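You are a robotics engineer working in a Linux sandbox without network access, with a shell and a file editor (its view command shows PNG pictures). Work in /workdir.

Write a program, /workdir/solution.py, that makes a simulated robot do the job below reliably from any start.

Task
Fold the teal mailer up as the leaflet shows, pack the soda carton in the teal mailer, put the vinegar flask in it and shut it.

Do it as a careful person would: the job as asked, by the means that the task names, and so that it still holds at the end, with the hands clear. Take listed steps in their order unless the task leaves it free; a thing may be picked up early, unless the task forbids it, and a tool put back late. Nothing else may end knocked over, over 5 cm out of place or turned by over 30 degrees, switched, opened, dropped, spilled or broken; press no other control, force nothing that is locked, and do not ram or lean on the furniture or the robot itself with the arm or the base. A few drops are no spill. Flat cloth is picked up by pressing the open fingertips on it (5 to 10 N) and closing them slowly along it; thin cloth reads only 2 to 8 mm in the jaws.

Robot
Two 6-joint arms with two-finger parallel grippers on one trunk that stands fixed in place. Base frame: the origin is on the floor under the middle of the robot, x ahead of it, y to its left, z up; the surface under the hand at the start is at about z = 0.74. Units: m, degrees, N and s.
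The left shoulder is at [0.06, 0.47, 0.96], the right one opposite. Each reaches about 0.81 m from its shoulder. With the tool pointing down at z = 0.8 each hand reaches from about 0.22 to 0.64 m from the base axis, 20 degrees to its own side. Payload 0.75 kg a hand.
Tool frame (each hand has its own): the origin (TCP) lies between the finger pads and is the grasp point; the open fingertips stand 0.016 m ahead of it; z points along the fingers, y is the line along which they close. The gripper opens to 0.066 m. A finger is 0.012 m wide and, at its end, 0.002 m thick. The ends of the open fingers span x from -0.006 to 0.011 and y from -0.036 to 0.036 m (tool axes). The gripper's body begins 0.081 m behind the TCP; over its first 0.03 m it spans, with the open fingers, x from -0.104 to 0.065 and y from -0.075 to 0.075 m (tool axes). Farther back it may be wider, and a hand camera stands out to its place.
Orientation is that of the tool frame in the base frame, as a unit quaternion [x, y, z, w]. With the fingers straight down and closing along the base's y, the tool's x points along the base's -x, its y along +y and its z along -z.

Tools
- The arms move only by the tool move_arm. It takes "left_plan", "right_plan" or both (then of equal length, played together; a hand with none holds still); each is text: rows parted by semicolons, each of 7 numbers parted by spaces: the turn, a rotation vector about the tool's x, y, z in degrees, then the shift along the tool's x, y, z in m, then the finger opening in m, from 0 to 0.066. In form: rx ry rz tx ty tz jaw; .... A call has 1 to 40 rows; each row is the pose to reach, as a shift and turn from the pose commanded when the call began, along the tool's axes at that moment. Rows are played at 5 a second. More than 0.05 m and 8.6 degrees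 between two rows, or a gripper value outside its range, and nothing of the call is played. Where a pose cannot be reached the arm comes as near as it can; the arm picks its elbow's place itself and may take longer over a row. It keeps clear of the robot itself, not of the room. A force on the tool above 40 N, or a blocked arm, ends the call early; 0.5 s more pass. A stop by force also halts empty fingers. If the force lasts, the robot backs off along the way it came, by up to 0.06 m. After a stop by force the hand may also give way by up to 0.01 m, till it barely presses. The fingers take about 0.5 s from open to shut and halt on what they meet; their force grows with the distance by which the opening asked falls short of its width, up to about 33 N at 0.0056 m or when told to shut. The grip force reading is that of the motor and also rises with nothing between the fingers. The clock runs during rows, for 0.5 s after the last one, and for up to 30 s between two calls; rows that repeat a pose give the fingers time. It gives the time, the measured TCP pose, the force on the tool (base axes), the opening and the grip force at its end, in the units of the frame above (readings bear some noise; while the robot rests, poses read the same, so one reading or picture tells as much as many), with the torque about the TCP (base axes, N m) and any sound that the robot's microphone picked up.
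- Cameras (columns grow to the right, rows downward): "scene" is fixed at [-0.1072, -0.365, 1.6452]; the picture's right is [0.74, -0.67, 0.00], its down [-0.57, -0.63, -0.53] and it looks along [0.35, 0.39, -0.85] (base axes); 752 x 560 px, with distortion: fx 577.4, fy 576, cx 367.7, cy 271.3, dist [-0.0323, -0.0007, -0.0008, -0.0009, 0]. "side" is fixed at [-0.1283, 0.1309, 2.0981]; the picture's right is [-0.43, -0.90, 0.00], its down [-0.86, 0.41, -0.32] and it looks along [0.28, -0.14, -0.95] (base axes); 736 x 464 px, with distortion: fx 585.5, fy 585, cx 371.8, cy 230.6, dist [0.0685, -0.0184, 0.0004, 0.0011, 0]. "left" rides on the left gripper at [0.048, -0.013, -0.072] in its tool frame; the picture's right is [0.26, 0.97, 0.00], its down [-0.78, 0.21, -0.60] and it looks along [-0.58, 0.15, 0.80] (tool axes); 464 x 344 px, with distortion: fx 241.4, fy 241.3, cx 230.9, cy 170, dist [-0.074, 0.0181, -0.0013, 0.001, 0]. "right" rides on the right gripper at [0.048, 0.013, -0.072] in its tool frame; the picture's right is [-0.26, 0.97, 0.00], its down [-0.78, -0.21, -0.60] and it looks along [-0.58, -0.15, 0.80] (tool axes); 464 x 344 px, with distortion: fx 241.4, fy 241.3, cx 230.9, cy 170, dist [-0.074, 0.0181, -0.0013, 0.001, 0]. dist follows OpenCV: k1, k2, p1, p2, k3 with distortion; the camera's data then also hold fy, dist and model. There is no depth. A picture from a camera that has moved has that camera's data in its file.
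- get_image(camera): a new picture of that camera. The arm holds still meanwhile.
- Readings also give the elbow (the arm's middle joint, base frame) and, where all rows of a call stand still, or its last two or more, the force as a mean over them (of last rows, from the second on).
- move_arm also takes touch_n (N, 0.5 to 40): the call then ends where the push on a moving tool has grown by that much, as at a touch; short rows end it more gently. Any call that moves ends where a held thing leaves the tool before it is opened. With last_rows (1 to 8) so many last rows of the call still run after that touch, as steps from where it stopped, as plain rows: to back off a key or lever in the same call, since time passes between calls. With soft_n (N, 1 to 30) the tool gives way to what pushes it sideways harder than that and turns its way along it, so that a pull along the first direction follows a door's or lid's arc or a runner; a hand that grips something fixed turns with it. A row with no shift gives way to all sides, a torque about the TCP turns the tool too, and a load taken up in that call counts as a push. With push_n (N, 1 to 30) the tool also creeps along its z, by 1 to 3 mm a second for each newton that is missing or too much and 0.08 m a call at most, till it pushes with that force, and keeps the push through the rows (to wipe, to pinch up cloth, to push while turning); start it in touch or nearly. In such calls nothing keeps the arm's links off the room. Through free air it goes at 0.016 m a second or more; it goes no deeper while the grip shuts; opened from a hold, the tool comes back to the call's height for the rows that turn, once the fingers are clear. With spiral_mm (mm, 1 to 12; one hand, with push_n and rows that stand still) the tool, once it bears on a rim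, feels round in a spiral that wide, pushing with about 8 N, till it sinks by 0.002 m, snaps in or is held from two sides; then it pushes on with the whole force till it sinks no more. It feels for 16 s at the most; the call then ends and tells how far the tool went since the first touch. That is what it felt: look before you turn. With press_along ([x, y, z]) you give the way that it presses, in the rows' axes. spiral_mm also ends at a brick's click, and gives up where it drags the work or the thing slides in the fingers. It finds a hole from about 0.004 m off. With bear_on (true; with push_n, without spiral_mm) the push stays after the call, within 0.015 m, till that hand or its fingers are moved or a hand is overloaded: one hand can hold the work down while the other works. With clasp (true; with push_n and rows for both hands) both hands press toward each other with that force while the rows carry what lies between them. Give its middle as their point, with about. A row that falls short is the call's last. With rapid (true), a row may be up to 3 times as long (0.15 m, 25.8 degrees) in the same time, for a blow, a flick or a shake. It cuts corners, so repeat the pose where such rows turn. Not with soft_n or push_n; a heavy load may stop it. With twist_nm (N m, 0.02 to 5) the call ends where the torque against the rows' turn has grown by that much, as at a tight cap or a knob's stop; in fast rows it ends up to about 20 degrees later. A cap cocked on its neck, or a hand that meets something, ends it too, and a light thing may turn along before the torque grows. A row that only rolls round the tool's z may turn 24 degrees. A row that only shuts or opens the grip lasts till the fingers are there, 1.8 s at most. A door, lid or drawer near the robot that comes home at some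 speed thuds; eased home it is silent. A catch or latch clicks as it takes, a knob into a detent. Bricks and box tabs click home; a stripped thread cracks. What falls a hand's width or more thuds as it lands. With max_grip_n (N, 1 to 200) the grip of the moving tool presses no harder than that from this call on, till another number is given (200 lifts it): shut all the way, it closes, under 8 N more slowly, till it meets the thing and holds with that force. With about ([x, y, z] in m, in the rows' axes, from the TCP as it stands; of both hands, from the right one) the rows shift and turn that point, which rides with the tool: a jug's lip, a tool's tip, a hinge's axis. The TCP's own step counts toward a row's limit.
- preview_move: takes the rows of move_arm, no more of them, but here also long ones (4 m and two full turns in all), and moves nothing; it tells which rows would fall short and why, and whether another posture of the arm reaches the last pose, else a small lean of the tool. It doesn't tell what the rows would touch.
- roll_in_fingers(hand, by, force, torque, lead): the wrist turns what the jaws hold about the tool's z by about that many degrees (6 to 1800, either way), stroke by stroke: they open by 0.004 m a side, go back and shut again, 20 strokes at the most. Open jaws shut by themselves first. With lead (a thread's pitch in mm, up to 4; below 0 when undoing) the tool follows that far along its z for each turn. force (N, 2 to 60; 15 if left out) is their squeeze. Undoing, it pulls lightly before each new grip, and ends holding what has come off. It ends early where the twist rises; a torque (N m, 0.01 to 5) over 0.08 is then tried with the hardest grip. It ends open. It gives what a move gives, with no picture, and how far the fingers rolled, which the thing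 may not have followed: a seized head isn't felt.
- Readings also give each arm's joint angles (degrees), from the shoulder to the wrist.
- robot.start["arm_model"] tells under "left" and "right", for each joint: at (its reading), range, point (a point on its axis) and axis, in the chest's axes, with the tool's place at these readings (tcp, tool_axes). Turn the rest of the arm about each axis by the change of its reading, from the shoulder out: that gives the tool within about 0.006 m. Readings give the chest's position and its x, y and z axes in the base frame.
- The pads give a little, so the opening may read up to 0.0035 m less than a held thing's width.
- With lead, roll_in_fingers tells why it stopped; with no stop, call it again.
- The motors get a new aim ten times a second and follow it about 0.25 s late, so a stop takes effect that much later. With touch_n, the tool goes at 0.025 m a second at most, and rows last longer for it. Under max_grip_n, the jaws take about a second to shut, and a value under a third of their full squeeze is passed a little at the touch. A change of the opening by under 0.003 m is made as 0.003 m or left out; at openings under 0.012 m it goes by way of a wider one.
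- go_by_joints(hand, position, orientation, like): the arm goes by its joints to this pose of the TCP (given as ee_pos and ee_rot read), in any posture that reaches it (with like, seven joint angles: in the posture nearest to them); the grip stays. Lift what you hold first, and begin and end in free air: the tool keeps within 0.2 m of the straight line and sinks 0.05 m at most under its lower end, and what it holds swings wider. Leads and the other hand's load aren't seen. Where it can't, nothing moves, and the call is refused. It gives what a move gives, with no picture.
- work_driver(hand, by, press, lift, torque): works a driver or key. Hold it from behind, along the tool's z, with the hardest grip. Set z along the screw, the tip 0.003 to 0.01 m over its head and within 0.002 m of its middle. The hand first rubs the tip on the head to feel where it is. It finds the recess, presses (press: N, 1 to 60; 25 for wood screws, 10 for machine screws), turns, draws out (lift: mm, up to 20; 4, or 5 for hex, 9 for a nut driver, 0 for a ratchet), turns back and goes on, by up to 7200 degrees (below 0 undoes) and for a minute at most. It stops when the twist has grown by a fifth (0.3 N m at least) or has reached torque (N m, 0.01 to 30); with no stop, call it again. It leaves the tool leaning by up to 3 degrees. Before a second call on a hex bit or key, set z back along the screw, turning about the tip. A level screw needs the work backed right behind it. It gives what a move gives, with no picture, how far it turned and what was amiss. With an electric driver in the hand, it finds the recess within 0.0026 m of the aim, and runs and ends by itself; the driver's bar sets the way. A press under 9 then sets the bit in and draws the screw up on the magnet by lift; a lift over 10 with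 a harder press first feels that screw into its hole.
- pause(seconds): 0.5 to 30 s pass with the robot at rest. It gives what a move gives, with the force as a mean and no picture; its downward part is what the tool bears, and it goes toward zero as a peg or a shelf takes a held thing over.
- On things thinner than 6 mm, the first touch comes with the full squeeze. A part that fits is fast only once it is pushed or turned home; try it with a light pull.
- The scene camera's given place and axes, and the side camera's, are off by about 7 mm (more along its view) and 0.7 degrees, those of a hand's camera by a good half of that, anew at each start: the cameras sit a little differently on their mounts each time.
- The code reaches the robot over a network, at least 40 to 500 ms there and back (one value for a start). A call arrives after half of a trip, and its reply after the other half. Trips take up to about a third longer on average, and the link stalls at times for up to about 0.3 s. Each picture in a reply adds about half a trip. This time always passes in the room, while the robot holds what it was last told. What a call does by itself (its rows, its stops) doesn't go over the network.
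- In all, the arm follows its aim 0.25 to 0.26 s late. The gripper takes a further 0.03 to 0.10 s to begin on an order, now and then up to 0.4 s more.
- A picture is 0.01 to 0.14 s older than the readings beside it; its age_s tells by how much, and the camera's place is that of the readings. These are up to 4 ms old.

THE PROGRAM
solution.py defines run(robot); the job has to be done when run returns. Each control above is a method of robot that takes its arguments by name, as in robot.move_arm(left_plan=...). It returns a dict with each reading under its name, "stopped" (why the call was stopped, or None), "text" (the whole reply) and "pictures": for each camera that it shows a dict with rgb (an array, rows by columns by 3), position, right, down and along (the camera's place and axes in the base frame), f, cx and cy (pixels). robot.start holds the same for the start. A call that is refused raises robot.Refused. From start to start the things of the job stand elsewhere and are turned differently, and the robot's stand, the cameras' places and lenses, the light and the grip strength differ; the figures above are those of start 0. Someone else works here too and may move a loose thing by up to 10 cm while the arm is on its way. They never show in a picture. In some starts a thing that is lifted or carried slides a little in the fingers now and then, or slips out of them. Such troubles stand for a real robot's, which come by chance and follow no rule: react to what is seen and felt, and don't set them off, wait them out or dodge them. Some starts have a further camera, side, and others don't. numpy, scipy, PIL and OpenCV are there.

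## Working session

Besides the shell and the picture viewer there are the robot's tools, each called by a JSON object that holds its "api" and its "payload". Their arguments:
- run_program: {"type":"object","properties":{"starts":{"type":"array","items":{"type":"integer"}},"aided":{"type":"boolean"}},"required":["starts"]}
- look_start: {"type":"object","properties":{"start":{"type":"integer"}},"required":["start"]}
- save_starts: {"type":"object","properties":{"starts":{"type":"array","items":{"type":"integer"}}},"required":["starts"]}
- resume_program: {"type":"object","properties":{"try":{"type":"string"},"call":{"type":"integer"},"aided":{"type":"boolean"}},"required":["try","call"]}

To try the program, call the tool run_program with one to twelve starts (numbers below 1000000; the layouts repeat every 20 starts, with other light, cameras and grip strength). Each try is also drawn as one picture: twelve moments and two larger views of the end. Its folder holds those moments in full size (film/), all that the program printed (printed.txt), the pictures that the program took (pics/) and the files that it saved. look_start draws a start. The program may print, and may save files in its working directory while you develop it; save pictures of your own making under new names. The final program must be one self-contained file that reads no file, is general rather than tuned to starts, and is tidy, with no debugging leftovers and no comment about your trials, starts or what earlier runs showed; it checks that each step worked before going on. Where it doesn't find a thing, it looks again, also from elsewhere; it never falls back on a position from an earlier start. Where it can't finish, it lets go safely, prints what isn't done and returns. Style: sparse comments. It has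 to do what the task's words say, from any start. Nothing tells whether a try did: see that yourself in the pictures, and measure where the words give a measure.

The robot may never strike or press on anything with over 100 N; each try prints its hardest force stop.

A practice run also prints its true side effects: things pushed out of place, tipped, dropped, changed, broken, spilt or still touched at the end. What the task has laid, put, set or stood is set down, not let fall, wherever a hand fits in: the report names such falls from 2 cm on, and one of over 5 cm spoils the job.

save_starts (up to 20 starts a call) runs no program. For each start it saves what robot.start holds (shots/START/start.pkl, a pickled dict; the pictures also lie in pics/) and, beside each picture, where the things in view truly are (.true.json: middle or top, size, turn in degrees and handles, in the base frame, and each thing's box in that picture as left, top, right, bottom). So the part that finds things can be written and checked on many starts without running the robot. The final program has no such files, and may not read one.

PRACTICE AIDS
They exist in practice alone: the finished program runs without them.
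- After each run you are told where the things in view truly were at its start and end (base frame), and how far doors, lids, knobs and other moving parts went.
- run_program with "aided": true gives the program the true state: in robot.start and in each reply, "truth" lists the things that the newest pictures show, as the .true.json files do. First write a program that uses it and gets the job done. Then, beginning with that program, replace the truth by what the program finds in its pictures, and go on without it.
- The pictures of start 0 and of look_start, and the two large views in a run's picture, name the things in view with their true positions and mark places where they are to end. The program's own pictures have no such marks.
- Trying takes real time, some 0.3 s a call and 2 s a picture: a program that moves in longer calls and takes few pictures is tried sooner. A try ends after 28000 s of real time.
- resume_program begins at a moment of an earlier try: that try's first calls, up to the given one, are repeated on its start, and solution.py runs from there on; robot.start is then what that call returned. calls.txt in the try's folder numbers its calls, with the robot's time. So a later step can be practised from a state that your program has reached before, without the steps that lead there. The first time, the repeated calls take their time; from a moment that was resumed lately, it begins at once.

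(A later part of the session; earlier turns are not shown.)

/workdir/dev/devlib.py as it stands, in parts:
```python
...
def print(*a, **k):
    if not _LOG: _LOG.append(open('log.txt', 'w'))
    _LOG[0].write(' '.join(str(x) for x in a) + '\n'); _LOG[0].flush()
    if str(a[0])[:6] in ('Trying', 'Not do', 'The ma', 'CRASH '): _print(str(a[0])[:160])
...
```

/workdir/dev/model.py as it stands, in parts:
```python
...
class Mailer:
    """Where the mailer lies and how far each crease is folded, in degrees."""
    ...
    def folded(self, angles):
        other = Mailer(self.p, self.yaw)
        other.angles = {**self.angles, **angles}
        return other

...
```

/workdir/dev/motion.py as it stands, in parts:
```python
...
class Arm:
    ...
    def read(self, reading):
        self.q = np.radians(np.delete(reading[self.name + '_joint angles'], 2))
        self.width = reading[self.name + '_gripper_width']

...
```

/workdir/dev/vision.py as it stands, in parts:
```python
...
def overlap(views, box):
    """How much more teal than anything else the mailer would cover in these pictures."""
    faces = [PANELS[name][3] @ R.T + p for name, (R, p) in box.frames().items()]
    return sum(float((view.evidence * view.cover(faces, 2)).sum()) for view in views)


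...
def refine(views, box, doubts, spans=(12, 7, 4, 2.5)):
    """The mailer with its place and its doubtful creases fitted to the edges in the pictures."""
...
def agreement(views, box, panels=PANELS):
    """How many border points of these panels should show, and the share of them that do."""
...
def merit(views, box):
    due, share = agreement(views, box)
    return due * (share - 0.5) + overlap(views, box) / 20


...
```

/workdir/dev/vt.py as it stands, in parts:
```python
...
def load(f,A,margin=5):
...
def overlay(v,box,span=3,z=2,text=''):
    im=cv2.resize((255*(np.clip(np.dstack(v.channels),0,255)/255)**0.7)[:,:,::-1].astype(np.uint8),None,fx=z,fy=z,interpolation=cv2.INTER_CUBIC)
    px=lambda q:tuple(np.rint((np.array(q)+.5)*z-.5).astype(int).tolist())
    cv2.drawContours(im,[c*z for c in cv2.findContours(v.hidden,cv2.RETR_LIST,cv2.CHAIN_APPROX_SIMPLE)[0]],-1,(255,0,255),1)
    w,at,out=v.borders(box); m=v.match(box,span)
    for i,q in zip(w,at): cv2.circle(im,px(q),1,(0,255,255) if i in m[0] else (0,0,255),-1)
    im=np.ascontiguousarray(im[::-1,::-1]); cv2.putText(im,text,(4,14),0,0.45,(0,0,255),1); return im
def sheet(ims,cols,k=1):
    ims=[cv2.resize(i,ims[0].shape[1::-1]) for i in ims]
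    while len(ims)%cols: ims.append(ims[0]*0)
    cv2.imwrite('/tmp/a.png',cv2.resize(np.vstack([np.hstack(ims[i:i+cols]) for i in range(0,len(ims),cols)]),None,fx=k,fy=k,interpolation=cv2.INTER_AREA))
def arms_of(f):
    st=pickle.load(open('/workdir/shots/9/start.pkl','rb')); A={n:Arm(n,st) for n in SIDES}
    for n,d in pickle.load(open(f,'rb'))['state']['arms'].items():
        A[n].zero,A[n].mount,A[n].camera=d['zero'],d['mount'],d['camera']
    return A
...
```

```bash
cd /workdir; cat dev/job.py
```

```text
WORK = np.array([0.365, 0.0])
LOOKOUTS = ((0, 190, 190), 100, (0, 15)), ((-40, 130, 260), 140, (-10, 0)), ((80, 170, 230), 70, (0, 20))
SURVEYS = (((250, 330, 220), 180, (10, 0)), ((400, 480, 220), 90, (0, 0)), ((500, 260, 220), 60, (-20, 0)),
           ((240, 160, 240), 160, (0, 0)))
GAUGE_POSES = (((120, 130, 120), 10, (-5, 25)), ((80, 140, 70), 0, (-30, 0)), ((100, 160, 80), 80, (15, 25)),
               ((-20, 150, 110), 100, (-10, 20)), ((-10, 150, 70), 125, (-15, 0)), ((-20, 120, 70), 175, (0, 5)),
               ((30, 110, 110), 200, (15, 30)), ((60, 130, 120), 265, (0, 50)), ((-40, 120, 90), 240, (0, 35)))


class Job(Folder):
    """The stages of the job. Each begins and ends with both hands free, and can be begun again."""

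    def __init__(self, rig):
        super().__init__(rig, Mailer([0.33, 0.0, 0.745]))
        self.carton, self.flask = carton(), flask()
        self.latched, self.flat_place, self.before = set(), WORK, {}

    def stages(self):
        left, right = self.rig.left, self.rig.right
        return {
            'find the mailer': self.gauge,
            'fold the left back ear': partial(self.fold_back_ear, left),
            'fold the right back ear': partial(self.fold_back_ear, right),
            'raise the back and front walls': partial(self.raise_walls, left),
            'fold the front wall and its left ear': partial(self.fold_front, left),
            'roll in the left wall': partial(self.roll_side, left, self.hold_back),
            'fold the right front ear': partial(self.fold_last_ear, right),
            'roll in the right wall': partial(self.roll_side, right, self.hold_side),
            'pack the soda carton': partial(self.pack, self.carton, left, 30),
            'put the vinegar flask in': partial(self.pack, self.flask, right, -34),
            'fold the left wing': partial(self.fold_wing, left),
            'fold the right wing': partial(self.fold_wing, right),
            'shut the mailer': partial(self.shut, left),
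        }

    def views(self, aims, height=100, margin=5):
        self.rig.move({arm: arm.over(aim, self.box.at(0, 0, height)[2]) + [aim] for arm, aim in aims.items()})
        views = []
        for arm in aims:
            arm.learn()
            view = View(arm, self.rig.picture(arm))
            ahead = [part for part in hand_parts(arm.other) if ((part - view.p) @ view.R[:, 2]).min() > 0.01]
            view.hide(hand_parts(arm)[:2] + ahead, margin)
            views.append(view)
        return views

    def look(self, *arms, away=170):
        """Brings what is known of the mailer up to date, from beside it."""
        arms, angles = arms or (self.rig.left, self.rig.right), self.box.angles
        views = self.views({arm: self.aim(arm, (-20, away, 115), 92 + 8 * arm.side * (1 - len(arms)), (-10, 20), 66) for arm in arms})
        fixed = {name for side in self.latched for name in latched_angles(side)}
        doubts = {name: 4.0 for name in PANELS if name not in fixed and (angles[name] or name == 'lid' and angles['back'])}
        groups = [[name] for name in PANELS if name[0] not in WALL] + [[(name, side) for name in WALL] for side in (1, -1)]
        unsure = [[{name: angles[name] + (self.before[name] - angles[name]) * part for name in group}
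                   for part in np.linspace(0, 1, 2 + int(change / 22))[1:]]
                  for group in groups if group[0] not in fixed and (change := abs(angles[group[0]] - self.before[group[0]])) > 8]
        fit = track(views, self.box, doubts, unsure)
        if not self.latched and angles['back'] > 15 and agreement(views, fit)[1] < 0.85:
            tipped = self.box.folded({'base': 0 if angles['base'] else angles['back']})
            fit = max(fit, track(views, tipped, {**doubts, 'base': 4.0}, unsure), key=partial(merit, views))
        due, share = agreement(views, fit)
        require(due > 40 and share > 0.55, 'the mailer does not look as it should')
        self.box.p, self.box.yaw = fit.p, fit.yaw
        angles.update(fit.angles, base=fit.angles['base'] if fit.angles['base'] > 15 else 0)

    def level(self):
        """Looks with both hands free. The lid's weight tips the mailer backward unless the back wall is steep enough."""
        arm, angles = self.rig.left, self.box.angles
        self.look()
        if angles['front'] > 42 and (angles['base'] or angles['back'] < 38):
            angles['base'] = 0
            self.pin(arm.other, -10, 180, newtons=6)
            if angles['back'] < 38:
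                self.look(arm)
                self.hold_back(arm)
                self.rig.wait(4)
                self.bear(arm, 0)
                self.crank({arm: ('back ear', arm.side)}, {'back': 46})
                self.let_go(arm, 30, 50)
            self.let_go(arm.other)
            self.look()
            require(not angles['base'], 'the mailer does not stay level')

    def park(self, arm):
        self.reach(arm, self.aim(arm, (0, 300, 130), 100, (0, 10), 66))

    def stand_back(self):
        """Lets go of whatever the hands hold and lifts them clear."""
        for arm in self.rig.arms.values():
            arm.aim = Aim(*arm.tip(), arm.aim.jaw)
            with suppress(Failed):
                self.let_go(arm, min(66, arm.width * 1000 + 20) if arm.width > 0.0006 else 0, 55)

    def gauge(self):
        """Finds the flat blank, and measures each hand's errors on it."""
        arms = self.rig.arms.values()
        for pose in LOOKOUTS:
            views = self.views({arm: self.aim(arm, *pose, 66) for arm in arms}, margin=18)
            found = search(views, self.box, 0.21)
            if overlap(views, found) > 3000:
                break
        else:
            raise Failed('no teal mailer is in sight')
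        self.box.p[:2] = np.clip(found.p[:2], (0.3, -0.07), (0.35, 0.07))
        views = [view for pose in GAUGE_POSES for view in self.views({arm: self.aim(arm, *pose, 66) for arm in arms}, 60, 18)]
        self.box = calibrate(views, found)
        for arm in arms:
            arm.aim = Aim(*arm.tip(), OPEN)
        require(agreement(views, self.box)[1] > 0.62, 'the pictures of the blank do not agree')
        self.flat_place = np.array([np.clip(self.box.p[0] + 0.01, 0.3, 0.345), WORK[1]])

    def prepare(self):
        """Makes sure that the mailer lies where the hands have room, with nothing in the way of its flaps."""
        self.level()
        if len(self.latched) < 2:
            self.locate(self.carton, self.flask)
            for item in (self.carton, self.flask):
                x, y, _ = np.abs(item.outline()).T
                if np.any(y < np.where(x < WORK[0] + 0.075, 0.27, 0.22)):
                    self.shift(item, self.put_aside)
        if self.box.angles['lid'] < 15:
            self.centre(WORK if self.box.angles['front'] > 42 else self.flat_place)

    def centre(self, place):
        """Slides the mailer to where the hands have room, if it is not there."""
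        off = lambda: max(np.linalg.norm(self.box.p[:2] - place) / 0.025, abs(self.box.yaw) / 6)
        if off() > 1:
            arm = self.rig.left if self.box.p[1] > 0 else self.rig.right
            self.park(arm.other)
            if self.box.angles['front'] > 42:
                self.hold_front(arm)
                self.crank({arm: 'front'}, {'base': 0}, place)
                self.let_go(arm, 30, 45)
            else:
                self.pin(arm, 0, 20, (0, 10), 90, 66, 7)
                self.crank({arm: 'base'}, {'base': 0}, place)
                self.let_go(arm, 66)
            self.level()
            require(off() < 1.3, 'the mailer did not slide into place')

    def fold_back_ear(self, arm):
        ear, angles = ('back ear', arm.side), self.box.angles
        self.pin(arm.other, 42, 15)
        self.look(arm)
        for _ in range(6):
            if angles[ear] > 76:
                break
            (self.pry if angles[ear] < 22 else self.back_ear)(arm)
            self.look(arm)
        self.let_go(arm.other)
        require(angles[ear] > 72, 'the ear does not stay up')

    def raise_walls(self, arm):
        other, angles = arm.other, self.box.angles
        ear = 'back ear', other.side
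        if angles['front'] < 42:
            self.take_back(other)
            if angles['back'] < 25:
                ears = {arm: ('back ear', arm.side), other: ear}
                self.take_back(arm)
                self.crank(ears, {'back': 55}, WORK)
                self.crank(ears, {'back': 78})
                self.rig.wait(3)
                self.crank(ears, {'back': 55})
                self.crank(ears, {'back': 35}, self.flat_place)
                self.let_go(arm, 30, 55)
                self.look(arm)
            self.crank({other: ear}, {'base': min(angles['back'] - 2, 33)}, self.flat_place)
            self.take_front(arm)
            self.let_go(other, 30, 55)
            self.reach(other, self.aim(other, (0, 190, 140), 100, (-5, 20), 66), 100)
            self.crank({arm: 'front'}, {'base': 0, 'front': 88, 'back': 35}, WORK)
            self.crank({arm: 'front'}, {'front': 120}, WORK)
            self.crank({arm: 'front'}, {'front': 75})
            self.let_go(arm, 40, 45)
            angles['front'] = 57
            self.look()
        require(angles['front'] > 42 and angles['back'] > 22, 'the walls do not stay up')

    def fold_front(self, arm):
        ear, angles = ('front ear', arm.side), self.box.angles
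        self.pin(arm.other, 20, 32, (-1.5, 20))
        self.look(arm)
        if angles['front'] < 80 and angles[ear] < 20:
            self.front_wall(arm)
            self.look(arm)
            require(angles['front'] > 80, 'the front wall does not stand')
        self.fold_front_ear(arm)
        self.let_go(arm.other, 0, 80)

    def fold_front_ear(self, arm):
        ear, angles = ('front ear', arm.side), self.box.angles
        if angles[ear] < 78:
            self.front_ear(arm)
            self.look(arm)
        require(angles[ear] > 78, 'the ear does not stay in')

    def fold_last_ear(self, arm):
        self.hold_side(arm.other)
        if self.box.angles['lid'] > -6:
            self.lean_lid(arm)
        self.look(arm)
        self.fold_front_ear(arm)
        self.let_go(arm.other, 30, 50)

    def roll_side(self, arm, hold):
        outer, rig = ('outer', arm.side), self.rig
        if self.box.angles[outer] < 9:
            self.park(arm)
            self.hold_front(arm.other, 38, 38)
            self.crank({arm.other: 'front'}, {'base': 0}, WORK - (0, 0.02 * arm.side))
            self.look(arm, away=200)
            self.pin(arm, -10, 180, newtons=12)
            self.heel_over(arm.other)
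            self.crank({arm.other: 'front'}, {'base': 0}, WORK)
            self.let_go(arm.other, 30, 45)
            self.level()
            require(self.box.angles[outer] > 9, 'the side flap does not stay up')
        if rig.clicks < 2:
            hold(arm.other)
            self.look(arm)
            if not self.latched:
                self.crank({arm.other: ('back ear', -arm.side)}, {'back': 84})
            self.sweep_wall(arm)
            self.roll_wall(arm)
            self.seat(arm)
            if rig.clicks < 2:
                self.park(arm)
                self.steady(arm, 84)
                self.let_go(arm, 60, 20)
            self.let_go(arm.other, 30, 60)
        require(rig.clicks >= 2, 'the tabs did not click home')
        self.latched.add(arm.side)
        self.box.angles.update(latched_angles(arm.side))

    def on_bench(self, arm, place, facing=0, lean=(-8, 0), jaw=0.0):
        """A pose like those of aim, but measured from the robot rather than from the mailer."""
        return Folder(self.rig, Mailer(self.box.p * Z)).aim(arm, place, facing, lean, jaw)

    def spot(self, views, item):
        score, x = max((find(view, item, self.box.p[2] + 0.001) for view in views), key=lambda found: found[0])
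        if score > item.least_likeness:
            item.p, item.yaw = x[:3], x[3]
        return score > item.least_likeness

    def locate(self, *items):
        for pose in SURVEYS:
            views = self.views({arm: self.on_bench(arm, *pose, 66) for arm in self.rig.arms.values()})
            items = [item for item in items if not self.spot(views, item)]
            if not items:
                return
        raise Failed(f'the {items[0].name} is not in sight')

    def within(self, points, x, y):
        return bool(np.all(np.abs((points - self.box.at(2, 0, 0)) @ self.box.R)[..., :2] < mm(x, y)))

    def grasp(self, arm, item):
        """The hold across the item's width that suits the wrist and keeps the hand off the robot's base."""
        x, y, _ = item.p
        least = 75 if x < 0.32 else 14 - math.degrees(math.atan2(0.47 - arm.side * y, x - 0.06))
        facing = arm.side * ((arm.side * item.yaw - least) % 180 + least)
        away = np.clip(250 * (0.285 - x), 0, 14) * -math.sin(math.radians(facing))
        return Aim(item.p + mm(0, 0, 6), turn(Z, facing) @ upright(0, (-8, away)), OPEN)

    def pick(self, arm, item):
        for _ in range(5):
            grip, before = self.grasp(arm, item), item.p
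            views = self.views({arm: grip.shifted(mm(0, 0, 75) + grip.R[:, 0] * 0.012)})
            require(self.spot(views, item), f'the {item.name} is no longer there')
            if np.linalg.norm(item.p - before) < 0.012:
                break
        grip = self.grasp(arm, item).but(jaw=(item.width + 9) / 1000 if self.within(item.p, 60, 90) else OPEN)
        self.go(arm, *arm.swing(arm.aim, grip.shifted(mm(0, 0, 60))), speed=0.06)
        self.go(arm, grip, speed=0.025, touch_n=12)
        self.grip(arm, item.width, 10)
        item.reversed = grip.R[:2, 0] @ polar(1, item.yaw) < 0
        self.go(arm, arm.aim.shifted(mm(0, 0, 14)), speed=0.06)

    def shift(self, item, put):
        """Picks the item up, turns it lengthwise clear of the mailer, and puts it. It is never let go in the air."""
        arm = self.rig.left if item.p[1] > self.box.p[1] else self.rig.right
        self.park(arm.other)
        self.pick(arm, item)
        try:
            if not self.within(item.p, 60, 90):
                turned = self.on_bench(arm, (380, 300, 20))
                self.go(arm, *arm.swing(arm.aim, arm.aim.but(p=turned.p)), *arm.swing(arm.aim.but(p=turned.p), turned))
            put(arm, item)
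        except Failed:
            if item.held_by(arm):
                self.put_aside(arm, item, 110)
            raise

    def set_down(self, arm, item, aim):
        self.go(arm, aim.shifted(Z * (arm.aim.p[2] - aim.p[2] - 0.008)), speed=0.06)
        with suppress(Failed):
            self.go(arm, aim, speed=0.025, touch_n=8)
        require(arm.tip()[0][2] < aim.p[2] + 0.016 and item.held_by(arm), f'the {item.name} did not go down')
        self.go(arm, aim.but(jaw=(item.width + 7) / 1000), max_grip_n=200)
        self.go(arm, arm.aim.shifted(mm(-8, 0, 80)), speed=0.08)

    def put_aside(self, arm, item, height=20):
        aside = self.on_bench(arm, (495, 280, 7))
        self.reach(arm, aside.shifted(mm(0, 0, 13)), height)
        self.set_down(arm, item, aside)

    def put_in(self, y, arm, item):
        def place(x, z):
            return self.aim(arm, (x, y * arm.side, z), 0, (-8, 0))

        self.look(arm.other)
        self.reach(arm, place(-14, 90), 90)
        self.look(arm.other)
        held = np.r_[arm.tip()[0] - mm(0, 0, 7), self.box.yaw + 180 * item.reversed]
        score = partial(likeness, *self.views({arm: arm.aim}, 0), item)
        slides = sorted((held + mm(along, 0, -sag, 0) for along in range(-18, 19, 2) for sag in (-3, 0, 4, 8)), key=score)
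        x = max((climb(score, x, (0.002, 0.002, 0.002, 2)) for x in [held, *slides[-4:]]), key=score)
        self.set_down(arm, item, place(2 + 1000 * (held - x)[0], 10))

    def pack(self, item, arm, y):
        def packed():
            views = self.views({arm: self.aim(arm, (-8, abs(y), 110), 0, (-12, 0), 66)})
            return (self.spot(views, item) and self.within(item.outline(), 55, 77)
                    and abs((item.p - self.box.p) @ self.box.R[:, 1] - y / 1000) < 0.018)

        self.locate(item)
        if not (self.within(item.p, 70, 110) and packed()):
            self.shift(item, partial(self.put_in, y))
            self.look()
            require(packed(), f'the {item.name} does not lie well in the mailer')

    def fold_wing(self, arm):
        wing, angles = ('wing', arm.side), self.box.angles
        if angles[wing] < 86:
            self.hold_tuck(arm.other)
            self.bear(arm.other, 6)
            self.look(arm, away=200)
            self.wing(arm)
            self.let_go(arm.other, 30, 45)
            self.look(away=200)
        require(angles[wing] > 86, 'the wing does not stay in')

    def shut(self, arm):
        angles = self.box.angles
        if angles['lid'] < 86:
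            self.steady(arm.other, 89)
            if angles['lid'] > 15:
                self.reopen(arm)
            self.look(arm)
            if angles['tuck'] < 42:
                self.hold_tuck(arm)
                self.crank({arm: 'tuck'}, {'tuck': 100, 'lid': -17})
                self.rig.wait(3)
                self.crank({arm: 'tuck'}, {'tuck': 52, 'lid': -7})
                self.let_go(arm, 30, 45)
            self.tuck_in(arm)
            self.let_go(arm.other, 60)
            self.look()
        require(angles['lid'] >= 86, 'the lid does not stay shut')


def run(robot):
    job = Job(Rig(robot))
    stages = job.stages()
    for done, (name, stage) in enumerate(stages.items()):
        job.before, job.rig.clicks = dict(job.box.angles), 0
        for attempt in range(4):
            try:
                if done:
                    job.prepare()
                stage()
                break
            except Failed as trouble:
                print(f'Trying to {name}: {trouble}.')
                job.stand_back()
        else:
            print('Not done: ' + ', '.join(list(stages)[done:]) + '.')
            return
    print('The mailer is folded, packed and shut.')
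```

```bash
cd /workdir; cat dev/devlib.py dev/extra.py dev/mk.sh dev/vt.py dev/log.sh dev/sum.sh dev/sub.py dev/dry.sh
```

```text
# ---------------- dev only
import sys, pickle, os, glob, traceback, time
from scipy.optimize import least_squares
np.set_printoptions(precision=1, suppress=True, linewidth=200)
_LOG = []; _print = print
def print(*a, **k):
    if not _LOG: _LOG.append(open('log.txt', 'w'))
    _LOG[0].write(' '.join(str(x) for x in a) + '\n'); _LOG[0].flush()
    if str(a[0])[:6] in ('Trying', 'Not do', 'The ma', 'CRASH '): _print(str(a[0])[:160])
KEYS = {'teal mailer': ('base', (0, 0)), 'teal mailer front wall': ('front', (-56.5, 0)), 'teal mailer back wall': ('back', (56.5, 0)), 'teal mailer lid': ('lid', (115, 0)), 'teal mailer tuck flap': ('tuck', (225.5, 0))}
for _n, _s in SIDES.items():
    for _a, _b, _x, _y in [('front ear', 'front ear', -87, 90), ('back ear', 'back ear', 87, 90), ('lid wing', 'wing', 169, 82), ('outer wall', 'outer', 0, 93), ('wall top', 'top', 0, 152), ('inner wall', 'inner', 0, 159)]:
        KEYS[f'teal mailer {_n} {_a}'] = ((_b, _s), (_x, _y * _s))
def nm(n): return n.upper()[:5] if isinstance(n, str) else 'LR'[n[1] < 0] + ''.join(w[0] for w in n[0].split())
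PLAYED = {}; _rows = Arm.rows
def _nrows(self, aims): PLAYED[self.name] = aims; return _rows(self, aims)
Arm.rows = _nrows
class Spy:
    def __init__(self, robot):
        self.robot = robot; self.n = 0; self.job = None; self.hist = []; self.truth = {}; self.shown = {}; self.stage = 0
        self.Refused = getattr(robot, 'Refused', KeyError)
        self.start = robot.start; self.fake = getattr(robot, 'fake', 0) == 1
        self.true = Mailer([0.34, 0, 0.749]); self.note(self.start)
    def note(self, r):
        T = r.get('truth') or []
        for t in T:
            self.truth[t['name']] = t
            if t['name'] in KEYS and 'now' in t: self.true.angles[KEYS[t['name']][0]] = t['now']
        T = [t for t in T if t['name'] in KEYS]
        if len(T) < 3: return
        b = self.true
        def res(x):
            b.p[:2], b.yaw = x[:2], x[2]; F = b.frames()
            return np.ravel([(F[KEYS[t['name']][0]][0] @ mm(*KEYS[t['name']][1], 0) + F[KEYS[t['name']][0]][1] - t.get('pivot', t['centre']))[:2] for t in T]) * 1000
        res(least_squares(res, [*b.p[:2], b.yaw], loss='soft_l1', x_scale=[.001, .001, 1], max_nfev=6).x)
    def tline(self, r):
        if not self.truth: return '-'
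        now = {nm(KEYS[t['name']][0]): '%d' % round(t['now']) for t in r.get('truth') or [] if 'now' in t}
        for t in r.get('truth') or []:
            if t['name'] == 'teal mailer': now['tilt'] = '%d' % t['tilt']
            if 'mailer' not in t['name'] and 'board' not in t['name'] and 'centre' in t: now[t['name'].split()[-1]] = '%s/%d/%d' % (','.join('%d' % (round(v * 500) * 2) for v in t['centre']), t.get('yaw', 0), t.get('tilt', 0))
        now['box'] = '%.0f,%.0f,%.1f' % (*(self.true.p[:2] * 1000), round(self.true.yaw * 2) / 2)
        out = ' '.join(f'{k} {v}' for k, v in now.items() if self.shown.get(k, '0') != v); self.shown.update(now)
        return out
    def __getattr__(self, name):
        def call(**kw):
            self.save()
            try: r = getattr(self.robot, name)(**kw)
            finally: self.n += 1
            self.note(r); job = self.job
            where = [t.name for t in traceback.extract_stack()[:-1] if t.name not in ('move', 'go', 'wait', 'picture', 'views', 'logged', '<listcomp>')][-1][:10]
            if name == 'get_image':
                t = self.tline(r)
                if t and t != '-': print(self.n, 'pic', t)
                if r: pickle.dump(dict(r, last={k: v for k, v in job.rig.reply.items() if k != 'pictures'}, state=self.state(), where=where), open('p%03d.pkl' % self.n, 'wb'))
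            elif 'time' in r:
                for a in job.rig.arms.values():
                    a.read(r)
                    if a.name + '_plan' in kw:
                        p, R = a.tip(); aim = PLAYED[a.name][-1]
                        f = lambda v: ','.join('%.0f' % x for x in v).replace('-0', '0')
                        print(self.n, where, a.name[0], f((aim.p - job.box.p) @ job.box.R * 1000), 'e', f((p - aim.p) * 1000), 'F', f(r[a.name + '_wrist_force']), 'w %.1f/%.0f' % (a.width * 1000, r[a.name + '_gripper_force']), '|', self.tline(r))
            for k, v in r.items():
                if not re.match('(left|right)(_| joints)|chest|truth|pictures|text|time|taken|stopped in|stops so', k) and v is not None: print(self.n, '  !!', k, ':', v)
            self.hist.append([self.n, name, {k: v for k, v in r.items() if k != 'pictures'}, None])
            return r
        return call
    def save(self):
        if self.hist and self.hist[-1][3] is None: self.hist[-1][3] = pickle.dumps(self.state())
    def state(self):
        plain = lambda v: ('Aim', vars(v)) if isinstance(v, Aim) else v; j = self.job
        return dict(arms={n: {k: plain(v) for k, v in vars(a).items() if k != 'other'} for n, a in j.rig.arms.items()}, truth=self.truth, box=vars(j.box), true=vars(self.true), stage=self.stage,
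                    job={k: v for k, v in vars(j).items() if k not in ('rig', 'box', 'carton', 'flask') and not callable(v)}, items=[vars(j.carton), vars(j.flask)], clicks=j.rig.clicks,
                    reply={k: v for k, v in j.rig.reply.items() if k != 'pictures'})
    def restore(self, run, start, call):
        H = pickle.load(open('/workdir/runs/%03d_start%d/hist.pkl' % (run, start), 'rb'))
        st = pickle.loads([h for h in H if h[0] == call][0][3]); self.start = pickle.load(open('/workdir/shots/0/start.pkl', 'rb'))
        j = self.job = _Job(Rig(self)); self.n = call; self.truth = st['truth']; self.stage = st['stage']
        vars(j.box).update(st['box']); vars(self.true).update(st['true']); vars(j).update(st['job']); j.rig.reply = st['reply']; j.rig.clicks = st['clicks']
        for it, d in zip((j.carton, j.flask), st['items']): it.p, it.yaw = d['p'], d['yaw']
        for n, d in st['arms'].items():
            for k, v in d.items(): setattr(j.rig.arms[n], k, Aim(**v[1]) if isinstance(v, tuple) and isinstance(v[0], str) else v)
class Stop(Exception): pass
_Job, _run, _track, _calibrate = Job, run, track, calibrate
def run(robot):
    global Job, track, calibrate
    spy = Spy(robot)
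    if RESUME: spy.restore(*RESUME)
    else: spy.job = _Job(Rig(spy))
    job = spy.job; first = spy.stage
    def logged(k, name, stage):
        if k < first: return
        spy.stage = k; spy.save(); print('==', k, name, 'after call', spy.n, 't', job.rig.reply['time'])
        if k > LAST: raise Stop
        stage()
    job.stages = lambda: {name: partial(logged, k, name, stage) for k, (name, stage) in enumerate(_Job.stages(job).items())}
    Job = lambda rig: job
    def track(views, box, *a):
        t = time.process_time(); fit = _track(views, box, *a); T = spy.true if spy.truth else box
        print(spy.n, 'LOOK', ''.join(v.arm.name[0] for v in views if v), '%.0f,%.0f,%.1f' % (*fit.p[:2] * 1000, fit.yaw), 'err %.1f,%.1f,%.1f' % (*(fit.p - T.p)[:2] * 1000, fit.yaw - T.yaw), 'ag %d %.2f' % agreement(views, fit),
              *(f'{nm(n)} {fit.angles[n]:.0f}({T.angles[n]:.0f})' for n in PANELS if abs(fit.angles[n] - T.angles[n]) > 2.5 or any(n in s[0] for s in a[-1])), '%.0fs' % (time.process_time() - t))
        return fit
    def calibrate(views, box):
        fit = _calibrate(views, box)
        print(spy.n, 'CAL', fit.p * 1000, 'err', (fit.p - spy.true.p) * 1000, '%.1f' % fit.yaw, 'ag %d %.2f' % agreement(views, fit), 'min %.2f' % min(agreement([v], fit)[1] for v in views), *(f'{np.degrees(a.zero)} {a.mount[:3] * 1000}' for a in job.rig.arms.values()))
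        return fit
    if 'patch' in globals(): patch(job, spy)
    try: experiment(job, spy) if 'experiment' in globals() else _run(spy)
    except Stop: pass
    except Exception:
        print('CRASH ' + ' / '.join(traceback.format_exc().splitlines()[-1:] + [f'{t.name}:{t.lineno}' for t in traceback.extract_tb(sys.exc_info()[2])][::-1]))
        if spy.fake: raise
    spy.save(); pickle.dump(spy.hist, open('hist.pkl', 'wb'))
_spot = _Job.spot
def spot(self, views, item):
    ok = _spot(self, views, item); spy = self.rig.robot; t = spy.truth.get(item.name)
    if ok: print(spy.n, 'SPOT', item.name[:4], '%.0f,%.0f,%.0f' % (*item.p[:2] * 1000, item.yaw), 'like %.2f' % max(likeness(v, item, np.r_[item.p, item.yaw]) for v in views), 'err %.0f,%.0f,%.0f' % (*(item.p - t['centre'])[:2] * 1000, (item.yaw - t['yaw'] + 90) % 180 - 90) if t else '')
    else: print(spy.n, 'SPOT', item.name[:4], 'none')
    return ok
_Job.spot = spot
# usage: sh dev/mk.sh [LAST_STAGE] [RUN START CALL]   -> dev build of solution.py
cd /workdir; (cat dev/motion.py dev/model.py dev/vision.py dev/steps.py dev/job.py dev/devlib.py dev/extra.py; echo "LAST = ${1:-99}"; if [ -n "$2" ]; then echo "RESUME = ($2, $3, $4)"; else echo "RESUME = None"; fi) > solution.py; python3 -m py_compile solution.py
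"""Offline vision test helpers."""
import pickle, glob, sys, time, os
for _f in ('motion','model','vision'): exec(compile(open(f'/workdir/dev/{_f}.py').read(),_f+'.py','exec'))
np.set_printoptions(precision=1, suppress=True, linewidth=200)
CAL9={'right':([-1.42,-0.06,-0.34,3.26,1.74,3.0],[-0.42,-0.52,3.36],[-0.08,-0.11,0.04]),'left':([-0.17,-0.67,0.28,0.92,0.14,-0.53],[3.73,2.85,-6.11],[0.56,0.01,-0.02])}
def arms9(cal=True):
    st=pickle.load(open('/workdir/shots/9/start.pkl','rb')); A={n:Arm(n,st) for n in SIDES}
    if cal:
        for n,a in A.items(): a.zero=np.radians(CAL9[n][0]); a.mount=np.r_[np.array(CAL9[n][1])/1000,np.radians(CAL9[n][2])]
    return A
def load(f,A,margin=5):
    d=pickle.load(open(f,'rb')); cam,p=list(d['pictures'].items())[0]
    if cam not in A: return None,None
    for a in A.values(): a.read(d['last'])
    v=View(A[cam],p); o=A['left' if cam=='right' else 'right']
    v.hide(hand_parts(A[cam])[:2]+[s for s in hand_parts(o) if ((s-v.p)@v.R[:,2]).min()>0.01],margin)
    b=None
    if 'true' in d.get('state',{}):
        b=Mailer([0,0,0]); vars(b).update(d['state']['true'])
    v.d=d
    return v,b
def overlay(v,box,span=3,z=2,text=''):
    im=cv2.resize((255*(np.clip(np.dstack(v.channels),0,255)/255)**0.7)[:,:,::-1].astype(np.uint8),None,fx=z,fy=z,interpolation=cv2.INTER_CUBIC)
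    px=lambda q:tuple(np.rint((np.array(q)+.5)*z-.5).astype(int).tolist())
    cv2.drawContours(im,[c*z for c in cv2.findContours(v.hidden,cv2.RETR_LIST,cv2.CHAIN_APPROX_SIMPLE)[0]],-1,(255,0,255),1)
    w,at,out=v.borders(box); m=v.match(box,span)
    for i,q in zip(w,at): cv2.circle(im,px(q),1,(0,255,255) if i in m[0] else (0,0,255),-1)
    im=np.ascontiguousarray(im[::-1,::-1]); cv2.putText(im,text,(4,14),0,0.45,(0,0,255),1); return im
def sheet(ims,cols,k=1):
    ims=[cv2.resize(i,ims[0].shape[1::-1]) for i in ims]
    while len(ims)%cols: ims.append(ims[0]*0)
    cv2.imwrite('/tmp/a.png',cv2.resize(np.vstack([np.hstack(ims[i:i+cols]) for i in range(0,len(ims),cols)]),None,fx=k,fy=k,interpolation=cv2.INTER_AREA))
def arms_of(f):
    st=pickle.load(open('/workdir/shots/9/start.pkl','rb')); A={n:Arm(n,st) for n in SIDES}
    for n,d in pickle.load(open(f,'rb'))['state']['arms'].items():
        A[n].zero,A[n].mount,A[n].camera=d['zero'],d['mount'],d['camera']
    return A
def pic(run,n,margin=5):
    R=glob.glob('/workdir/runs/%03d_*'%run)[0]
    return load(R+'/p%03d.pkl'%n,arms_of(sorted(glob.glob(R+'/p???.pkl'))[-1]),margin)
def pics(run,start='*',where=None,margin=5,step=1):
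    for R in sorted(glob.glob('/workdir/runs/%03d_start%s'%(run,start))):
        F=sorted(glob.glob(R+'/p???.pkl')); A=arms_of(F[-1])
        for f in F[::step]:
            if where and pickle.load(open(f,'rb'))['where'] not in where: continue
            v,b=load(f,A,margin); v.name=f[14:-4]; yield v,b
def itempic(v,it,x,text='',size=240):
    S=it.solids(x[:3],x[3]); P=v.pixels(np.vstack(S)); c=(P.min(0)+P.max(0))/2; z=size/(np.ptp(P,axis=0).max()*1.25)
    im=cv2.warpAffine(np.dstack(v.channels[::-1]).clip(0,255).astype(np.uint8),np.array([[z,0,size/2-z*c[0]],[0,z,size/2-z*c[1]]]),(size,size))
    for s in S: cv2.polylines(im,[cv2.convexHull(np.int32(np.rint((v.pixels(s)-c)*z+size/2)))],True,(255,0,255))
    cv2.putText(im,text,(2,12),0,0.4,(0,0,255)); return im
# usage: log.sh RUN START FROM TO [width] ; HIDE=regex drops lines
cd /workdir; awk -v a=$3 -v b=$4 '/^[0-9]/{n=$1} n>=a && n<=b' runs/$(printf %03d $1)_start$2/log.txt | sed -E "s,(board${NOITEM:+|carton|flask}) [^ ]+ ?,,g" | grep -v "${HIDE:-| $}" | grep -v 'pic [a-z]* $' | cut -c1-${5:-130}
# summary of a run's starts: calibration, troubles, end state
cd /workdir; for d in runs/$(printf %03d $1)_*; do echo "## $d grip $(grep -o ' w [0-3]\.[0-9]/[0-9]*' $d/log.txt | sed 's,.*/,,' | sort -n | tail -1) calls $(tail -1 $d/calls.txt | cut -d' ' -f1,2) $(grep -m1 CAL $d/log.txt | grep -o 'err.*min ....')"; awk '/^[0-9]/{n=$1} /^Trying|^Not done|^CRASH/{sub(/Trying to /,""); sub(/a move ended early: stopped in/,""); print " ", n, substr($0,1,110)}' $d/log.txt; done
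def sub(f,*pairs):
    f='/workdir/dev/'+f+'.py'; s=open(f).read()
    for a,b in zip(pairs[::2],pairs[1::2]):
        assert s.count(a)==1,(f,a,s.count(a)); s=s.replace(a,b)
    open(f,'w').write(s)
def swap(f,start,end,new):
    f='/workdir/dev/'+f+'.py'; s=open(f).read(); assert s.count(start)==1,(start,s.count(start))
    a=s.index(start); b=s.index(end,a+1) if end else len(s)
    open(f,'w').write(s[:a]+new+s[b:])
cd /workdir; python3 dev/dry.py ${1:-9} 2>&1 | grep -v "${ALL:-^[0-9]* [a-z_]* . f[+-]-[a-zA-Z ]* -\?[0-9]\(; . f[+-]-[a-zA-Z ]* -\?[0-9]\)*$}" | grep -v "^  " | tail -${2:-40}
```

```bash
cd /workdir; sh dev/sum.sh 58; for s in 22 23 25 30; do echo "# $s"; awk '/^== 10/{p=1} p' runs/058_start$s/log.txt | grep -E "LOOK|^==|Trying" | cut -c1-150; done
```

```text
## runs/058_start21 grip 34 calls 415 1033.4 err [3.2 2.7 1. ] 0.5 ag 3500 0.86 min 0.78
## runs/058_start22 grip 30 calls 474 1220.4 err [-2.6 -2.3  0.4] -0.1 ag 3420 0.83 min 0.73
  280 pack the soda carton: the left hand missed its hold.
  381 fold the right wing: the wing does not stay in.
  403 fold the right wing: the wing does not stay in.
  425 fold the right wing: the wing does not stay in.
## runs/058_start23 grip 34 calls 450 1100.3 err [-1.1  0.1  0.5] -0.3 ag 3338 0.81 min 0.69
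  382 fold the left wing: the wing does not stay in.
## runs/058_start24 grip 34 calls 406 989.4 err [12.8  0.3 -0.9] -0.1 ag 3342 0.86 min 0.75
## runs/058_start25 grip 33 calls 469 1298.8 err [ 5.5  4.6 -0.2] 0.5 ag 3301 0.86 min 0.77
  398 fold the right wing: the wing does not stay in.
  420 fold the right wing: the wing does not stay in.
## runs/058_start27 grip 21 calls 403 948.2 err [4.5 5.1 0.8] 1.2 ag 3375 0.82 min 0.72
## runs/058_start30 grip 30 calls 458 1059.8 err [ 1.9  0.7 -0.4] 0.4 ag 3350 0.84 min 0.75
  388 fold the right wing: the wing does not stay in.
  410 fold the right wing: the wing does not stay in.
  432 fold the right wing: the wing does not stay in.
  454 fold the right wing: the wing does not stay in.
  458 Not done: fold the right wing, shut the mailer.
## runs/058_start33 grip 34 calls 422 1011.0 err [-1.8 -4.8  0.2] -0.3 ag 3406 0.79 min 0.69
## runs/058_start35 grip 26 calls 140 317.0 err [ 0.2  5.4 -1. ] 0.4 ag 3419 0.85 min 0.75
  106 raise the back and front walls: the right hand cannot reach [ 0.5 -0.1  0.8].
  116 raise the back and front walls: the right hand cannot reach [ 0.5 -0.1  0.8].
  126 raise the back and front walls: the right hand cannot reach [ 0.5 -0.1  0.8].
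  136 raise the back and front walls: the right hand cannot reach [ 0.5 -0.1  0.8].
  140 Not done: raise the back and front walls, fold the front wall and its left ear, roll in the left wall, fold th
## runs/058_start38 grip 26 calls 138 355.1 err [ 2.4 -3.2  1.3] 0.1 ag 3241 0.85 min 0.77
  104 raise the back and front walls: the right hand cannot reach [ 0.5 -0.1  0.8].
  114 raise the back and front walls: the right hand cannot reach [ 0.5 -0.1  0.8].
  124 raise the back and front walls: the right hand cannot reach [ 0.5 -0.1  0.8].
  134 raise the back and front walls: the right hand cannot reach [ 0.5 -0.1  0.8].
  138 Not done: raise the back and front walls, fold the front wall and its left ear, roll in the left wall, fold th
# 22
== 10 fold the left wing after call 347 t 897.9
353 LOOK l 363,0,-0.3 err -1.2,-2.9,-0.1 ag 181 0.99 Lt 84(81) Rt 84(81) 0s
363 LOOK lr 363,1,-0.3 err -1.5,-1.9,-0.2 ag 396 0.91 Lw 94(94) Lt 84(81) Rt 84(81) 1s
366 LOOK lr 363,1,-0.4 err -1.3,-2.0,-0.2 ag 345 0.97 Lt 84(81) Rt 84(81) 0s
== 11 fold the right wing after call 366 t 943.7
372 LOOK r 363,2,-0.6 err -1.1,-1.2,-0.5 ag 199 0.97 Lt 84(81) Rt 84(81) 0s
381 LOOK lr 362,1,-0.7 err -1.2,-2.3,-0.3 ag 392 0.85 Lt 84(81) Rw 30(94) Rt 84(81) 1s
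Trying to fold the right wing: the wing does not stay in.
388 LOOK lr 362,2,-0.8 err -1.0,-2.1,-0.4 ag 365 0.91 Lw 91(94) Lt 84(81) Rw 36(94) Rt 84(81) 1s
== 11 fold the right wing after call 388 t 994.2
394 LOOK r 362,3,-1.2 err -1.1,-1.1,-0.7 ag 202 0.97 Lw 90(94) Lt 84(81) Rw 29(94) Rt 84(81) 1s
403 LOOK lr 361,3,-1.5 err -1.5,-2.2,-0.1 ag 396 0.86 Lt 84(81) Rw 30(99) Rt 84(81) 1s
Trying to fold the right wing: the wing does not stay in.
410 LOOK lr 361,3,-1.8 err -1.1,-1.7,-0.3 ag 368 0.89 Lt 84(81) Rw 36(99) Rt 84(81) 1s
== 11 fold the right wing after call 410 t 1046.2
416 LOOK r 361,3,-1.9 err -1.7,-1.5,-0.4 ag 210 0.96 Lt 84(81) Rw 29(99) Rt 84(81) 1s
425 LOOK lr 360,3,-2.0 err -1.3,-2.8,0.1 ag 395 0.86 Lt 84(81) Rw 31(102) Rt 84(81) 1s
Trying to fold the right wing: the wing does not stay in.
432 LOOK lr 360,4,-2.0 err -1.0,-2.4,-0.0 ag 361 0.89 Lt 84(81) Rw 36(102) Rt 84(81) 1s
== 11 fold the right wing after call 432 t 1098.2
438 LOOK r 360,4,-2.5 err -1.6,-1.9,-0.5 ag 203 0.97 Lt 84(81) Rw 29(102) Rt 84(81) 1s
447 LOOK lr 359,5,-2.5 err -1.4,-1.8,-0.1 ag 387 0.86 Lt 84(81) Rw 102(102) Rt 84(81) 2s
450 LOOK lr 359,5,-2.8 err -1.3,-1.7,-0.3 ag 354 0.89 Lt 84(81) Rt 84(81) 0s
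== 12 shut the mailer after call 450 t 1144.1
454 LOOK l 360,3,-2.0 err -1.2,-3.4,0.5 ag 150 0.89 Lt 84(81) Rt 84(81) 0s
474 LOOK lr 358,5,-2.5 err -3.0,-2.2,-0.2 ag 316 0.99 LID 110(91) TUCK 88(88) Lt 84(81) Rt 84(81) 3s
# 23
== 10 fold the left wing after call 366 t 895.1
372 LOOK l 360,-1,-1.5 err -1.0,-0.7,-0.2 ag 192 0.99 Rt 84(93) Ri 96(86) 0s
382 LOOK lr 360,-1,-1.3 err -1.2,0.8,-0.1 ag 369 0.92 Lw 27(93) Rt 84(93) Ri 96(86) 1s
Trying to fold the left wing: the wing does not stay in.
389 LOOK lr 360,-1,-1.4 err -1.0,0.2,-0.2 ag 371 0.86 Lw 56(93) Rt 84(93) Ri 96(86) 1s
== 10 fold the left wing after call 389 t 943.6
395 LOOK l 360,-2,-1.3 err -0.6,-0.4,-0.1 ag 202 0.99 Lw 29(93) Rt 84(93) Ri 96(86) 1s
405 LOOK lr 358,-2,-0.4 err -1.4,0.4,0.0 ag 364 0.93 Lw 103(98) Rt 84(93) Ri 96(86) 1s
408 LOOK lr 358,-2,-0.7 err -1.3,0.1,-0.2 ag 325 0.98 Lw 101(98) Rt 84(93) Ri 96(86) 0s
== 11 fold the right wing after call 408 t 986.6
414 LOOK r 359,-1,-1.2 err -0.2,1.3,-0.7 ag 183 0.98 Rt 84(93) Ri 96(86) 0s
423 LOOK lr 357,-1,-1.1 err -1.2,0.5,-0.0 ag 341 0.86 Lw 102(98) Rw 96(94) Rt 84(93) Ri 96(86) 1s
426 LOOK lr 358,-1,-1.3 err -1.0,0.5,-0.2 ag 331 0.90 Rt 84(93) Ri 96(86) 0s
== 12 shut the mailer after call 426 t 1028.2
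430 LOOK l 358,-2,-0.8 err -0.3,-0.3,0.3 ag 147 0.88 LID -3(-6) Rt 84(93) Ri 96(86) 0s
450 LOOK lr 362,1,-3.6 err -1.9,0.3,-0.5 ag 306 0.99 LID 91(91) TUCK 88(88) Rt 84(93) Ri 96(86) 2s
# 25
== 10 fold the left wing after call 364 t 1009.2
370 LOOK l 362,-2,-0.8 err 7.0,3.2,0.8 ag 195 0.98 Rt 84(94) Ri 96(86) 0s
380 LOOK lr 361,-1,-1.4 err 6.7,6.0,0.6 ag 394 0.94 Lw 96(94) Rt 84(94) Ri 96(86) 1s
383 LOOK lr 361,-1,-1.5 err 6.5,5.7,0.5 ag 355 0.97 Rt 84(94) Ri 96(86) 0s
== 11 fold the right wing after call 383 t 1058.7
389 LOOK r 361,-0,-1.9 err 6.9,6.4,0.1 ag 195 0.98 Rt 84(94) Ri 96(86) 0s
398 LOOK lr 361,-2,-1.5 err 6.7,4.3,0.7 ag 389 0.87 Lw 97(94) Rw 32(94) Rt 84(94) Ri 96(86) 2s
Trying to fold the right wing: the wing does not stay in.
405 LOOK lr 360,-1,-1.6 err 6.5,4.7,0.5 ag 371 0.91 Rw 36(94) Rt 84(94) Ri 96(86) 1s
== 11 fold the right wing after call 405 t 1113.7
411 LOOK r 361,0,-2.3 err 7.1,6.2,-0.0 ag 211 0.97 Rw 29(94) Rt 84(94) Ri 96(86) 1s
420 LOOK lr 360,-0,-1.9 err 6.6,4.4,0.6 ag 390 0.88 Rw 32(100) Rt 84(94) Ri 96(86) 1s
Trying to fold the right wing: the wing does not stay in.
427 LOOK lr 360,0,-2.0 err 6.5,4.7,0.6 ag 373 0.91 Rw 36(100) Rt 84(94) Ri 96(86) 1s
== 11 fold the right wing after call 427 t 1169.2
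433 LOOK r 360,2,-2.6 err 6.9,6.2,-0.1 ag 212 0.98 Rw 28(100) Rt 84(94) Ri 96(86) 1s
442 LOOK lr 359,2,-2.4 err 6.7,5.2,0.7 ag 377 0.88 Lw 98(94) Rw 103(102) Rt 84(94) Ri 96(86) 2s
445 LOOK lr 359,2,-2.5 err 6.7,6.0,0.6 ag 363 0.88 Lw 96(94) Rt 84(94) Ri 96(86) 0s
== 12 shut the mailer after call 445 t 1217.7
449 LOOK l 360,1,-1.8 err 7.2,3.8,0.9 ag 154 0.88 Lw 96(94) Rt 84(94) Ri 96(86) 0s
469 LOOK lr 359,3,-2.3 err 5.7,4.5,0.6 ag 332 0.99 LID 91(91) TUCK 88(88) Lw 96(92) Rt 84(94) Ri 96(86) 3s
# 30
== 10 fold the left wing after call 354 t 830.8
360 LOOK l 364,-2,0.1 err 3.3,0.2,0.4 ag 189 0.98 Rt 84(80) Ri 96(99) 0s
370 LOOK lr 362,-2,0.6 err 2.9,1.5,0.4 ag 355 0.94 Lw 94(94) Rt 84(80) Ri 96(99) 1s
373 LOOK lr 363,-2,0.5 err 3.1,1.5,0.3 ag 326 0.99 Rt 84(80) Ri 96(99) 0s
== 11 fold the right wing after call 373 t 872.6
379 LOOK r 363,-1,0.3 err 3.4,2.2,0.1 ag 196 0.99 Rt 84(80) Ri 96(99) 0s
388 LOOK lr 361,-2,-0.0 err 2.6,0.7,0.6 ag 347 0.88 Rw 32(94) Rt 84(80) Ri 96(99) 1s
Trying to fold the right wing: the wing does not stay in.
395 LOOK lr 362,-2,-0.2 err 2.8,1.1,0.4 ag 325 0.92 Rw 37(94) Rt 84(80) Ri 96(99) 1s
== 11 fold the right wing after call 395 t 919.1
401 LOOK r 362,-1,-0.6 err 3.6,1.8,-0.0 ag 194 0.97 Lw 91(94) Rw 30(94) Rt 84(80) Ri 96(99) 1s
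410 LOOK lr 360,-1,-0.8 err 2.8,0.9,0.6 ag 355 0.87 Rw 32(99) Rt 84(80) Ri 96(99) 1s
Trying to fold the right wing: the wing does not stay in.
417 LOOK lr 360,-1,-0.9 err 2.9,0.9,0.5 ag 335 0.91 Rw 37(99) Rt 84(80) Ri 96(99) 1s
== 11 fold the right wing after call 417 t 966.7
423 LOOK r 361,0,-1.3 err 3.6,1.9,0.1 ag 195 0.96 Rw 30(99) Rt 84(80) Ri 96(99) 1s
432 LOOK lr 359,0,-1.4 err 3.0,1.2,0.6 ag 353 0.87 Rw 31(101) Rt 84(81) Ri 96(99) 1s
Trying to fold the right wing: the wing does not stay in.
439 LOOK lr 359,-0,-1.5 err 2.8,0.7,0.5 ag 327 0.91 Rw 36(101) Rt 84(81) Ri 96(99) 1s
== 11 fold the right wing after call 439 t 1013.8
445 LOOK r 360,1,-1.7 err 3.5,2.0,0.2 ag 195 0.96 Rw 29(101) Rt 84(81) Ri 96(99) 1s
454 LOOK lr 358,1,-2.1 err 2.9,1.0,0.7 ag 357 0.86 Lw 96(94) Rw 31(102) Rt 84(81) Ri 96(99) 1s
Trying to fold the right wing: the wing does not stay in.
```

```bash
cd /workdir; cat > /tmp/w.py <<'E'
exec(open('/workdir/dev/vt.py').read())
R='/workdir/runs/058_start30'; A=arms_of(R+'/p388.pkl')
ims=[]
V=[load(R+'/p%03d.pkl'%n,A) for n in (387,388)]
views=[v for v,b in V]
b=Mailer([0,0,0]); vars(b).update(views[1].d['state']['box'])
for w in (96,32):
    f=refine(views,b.folded({('wing',-1):w}),{('wing',-1):15.,('wing',1):4.,'lid':4.})
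    print(w,f.angles['wing',-1],f.angles['lid'],agreement(views,f),overlap(views,f),merit(views,f),agreement(views,f,[('wing',-1)]))
    ims+=[overlay(v,f,text='%d'%w) for v in views]
sheet(ims,2,0.8)
E
python3 /tmp/w.py
```

```text
96 95.48330889935954 -3.623370103777839 (np.int64(336), np.float64(0.8690476190476191)) 7364.126220703125 492.20631103515626 (np.int64(33), np.float64(1.0))
32 31.510987860789985 -3.7959564183123287 (np.int64(347), np.float64(0.8760806916426513)) 7282.53173828125 494.6265869140625 (np.int64(68), np.float64(0.6764705882352942))
```

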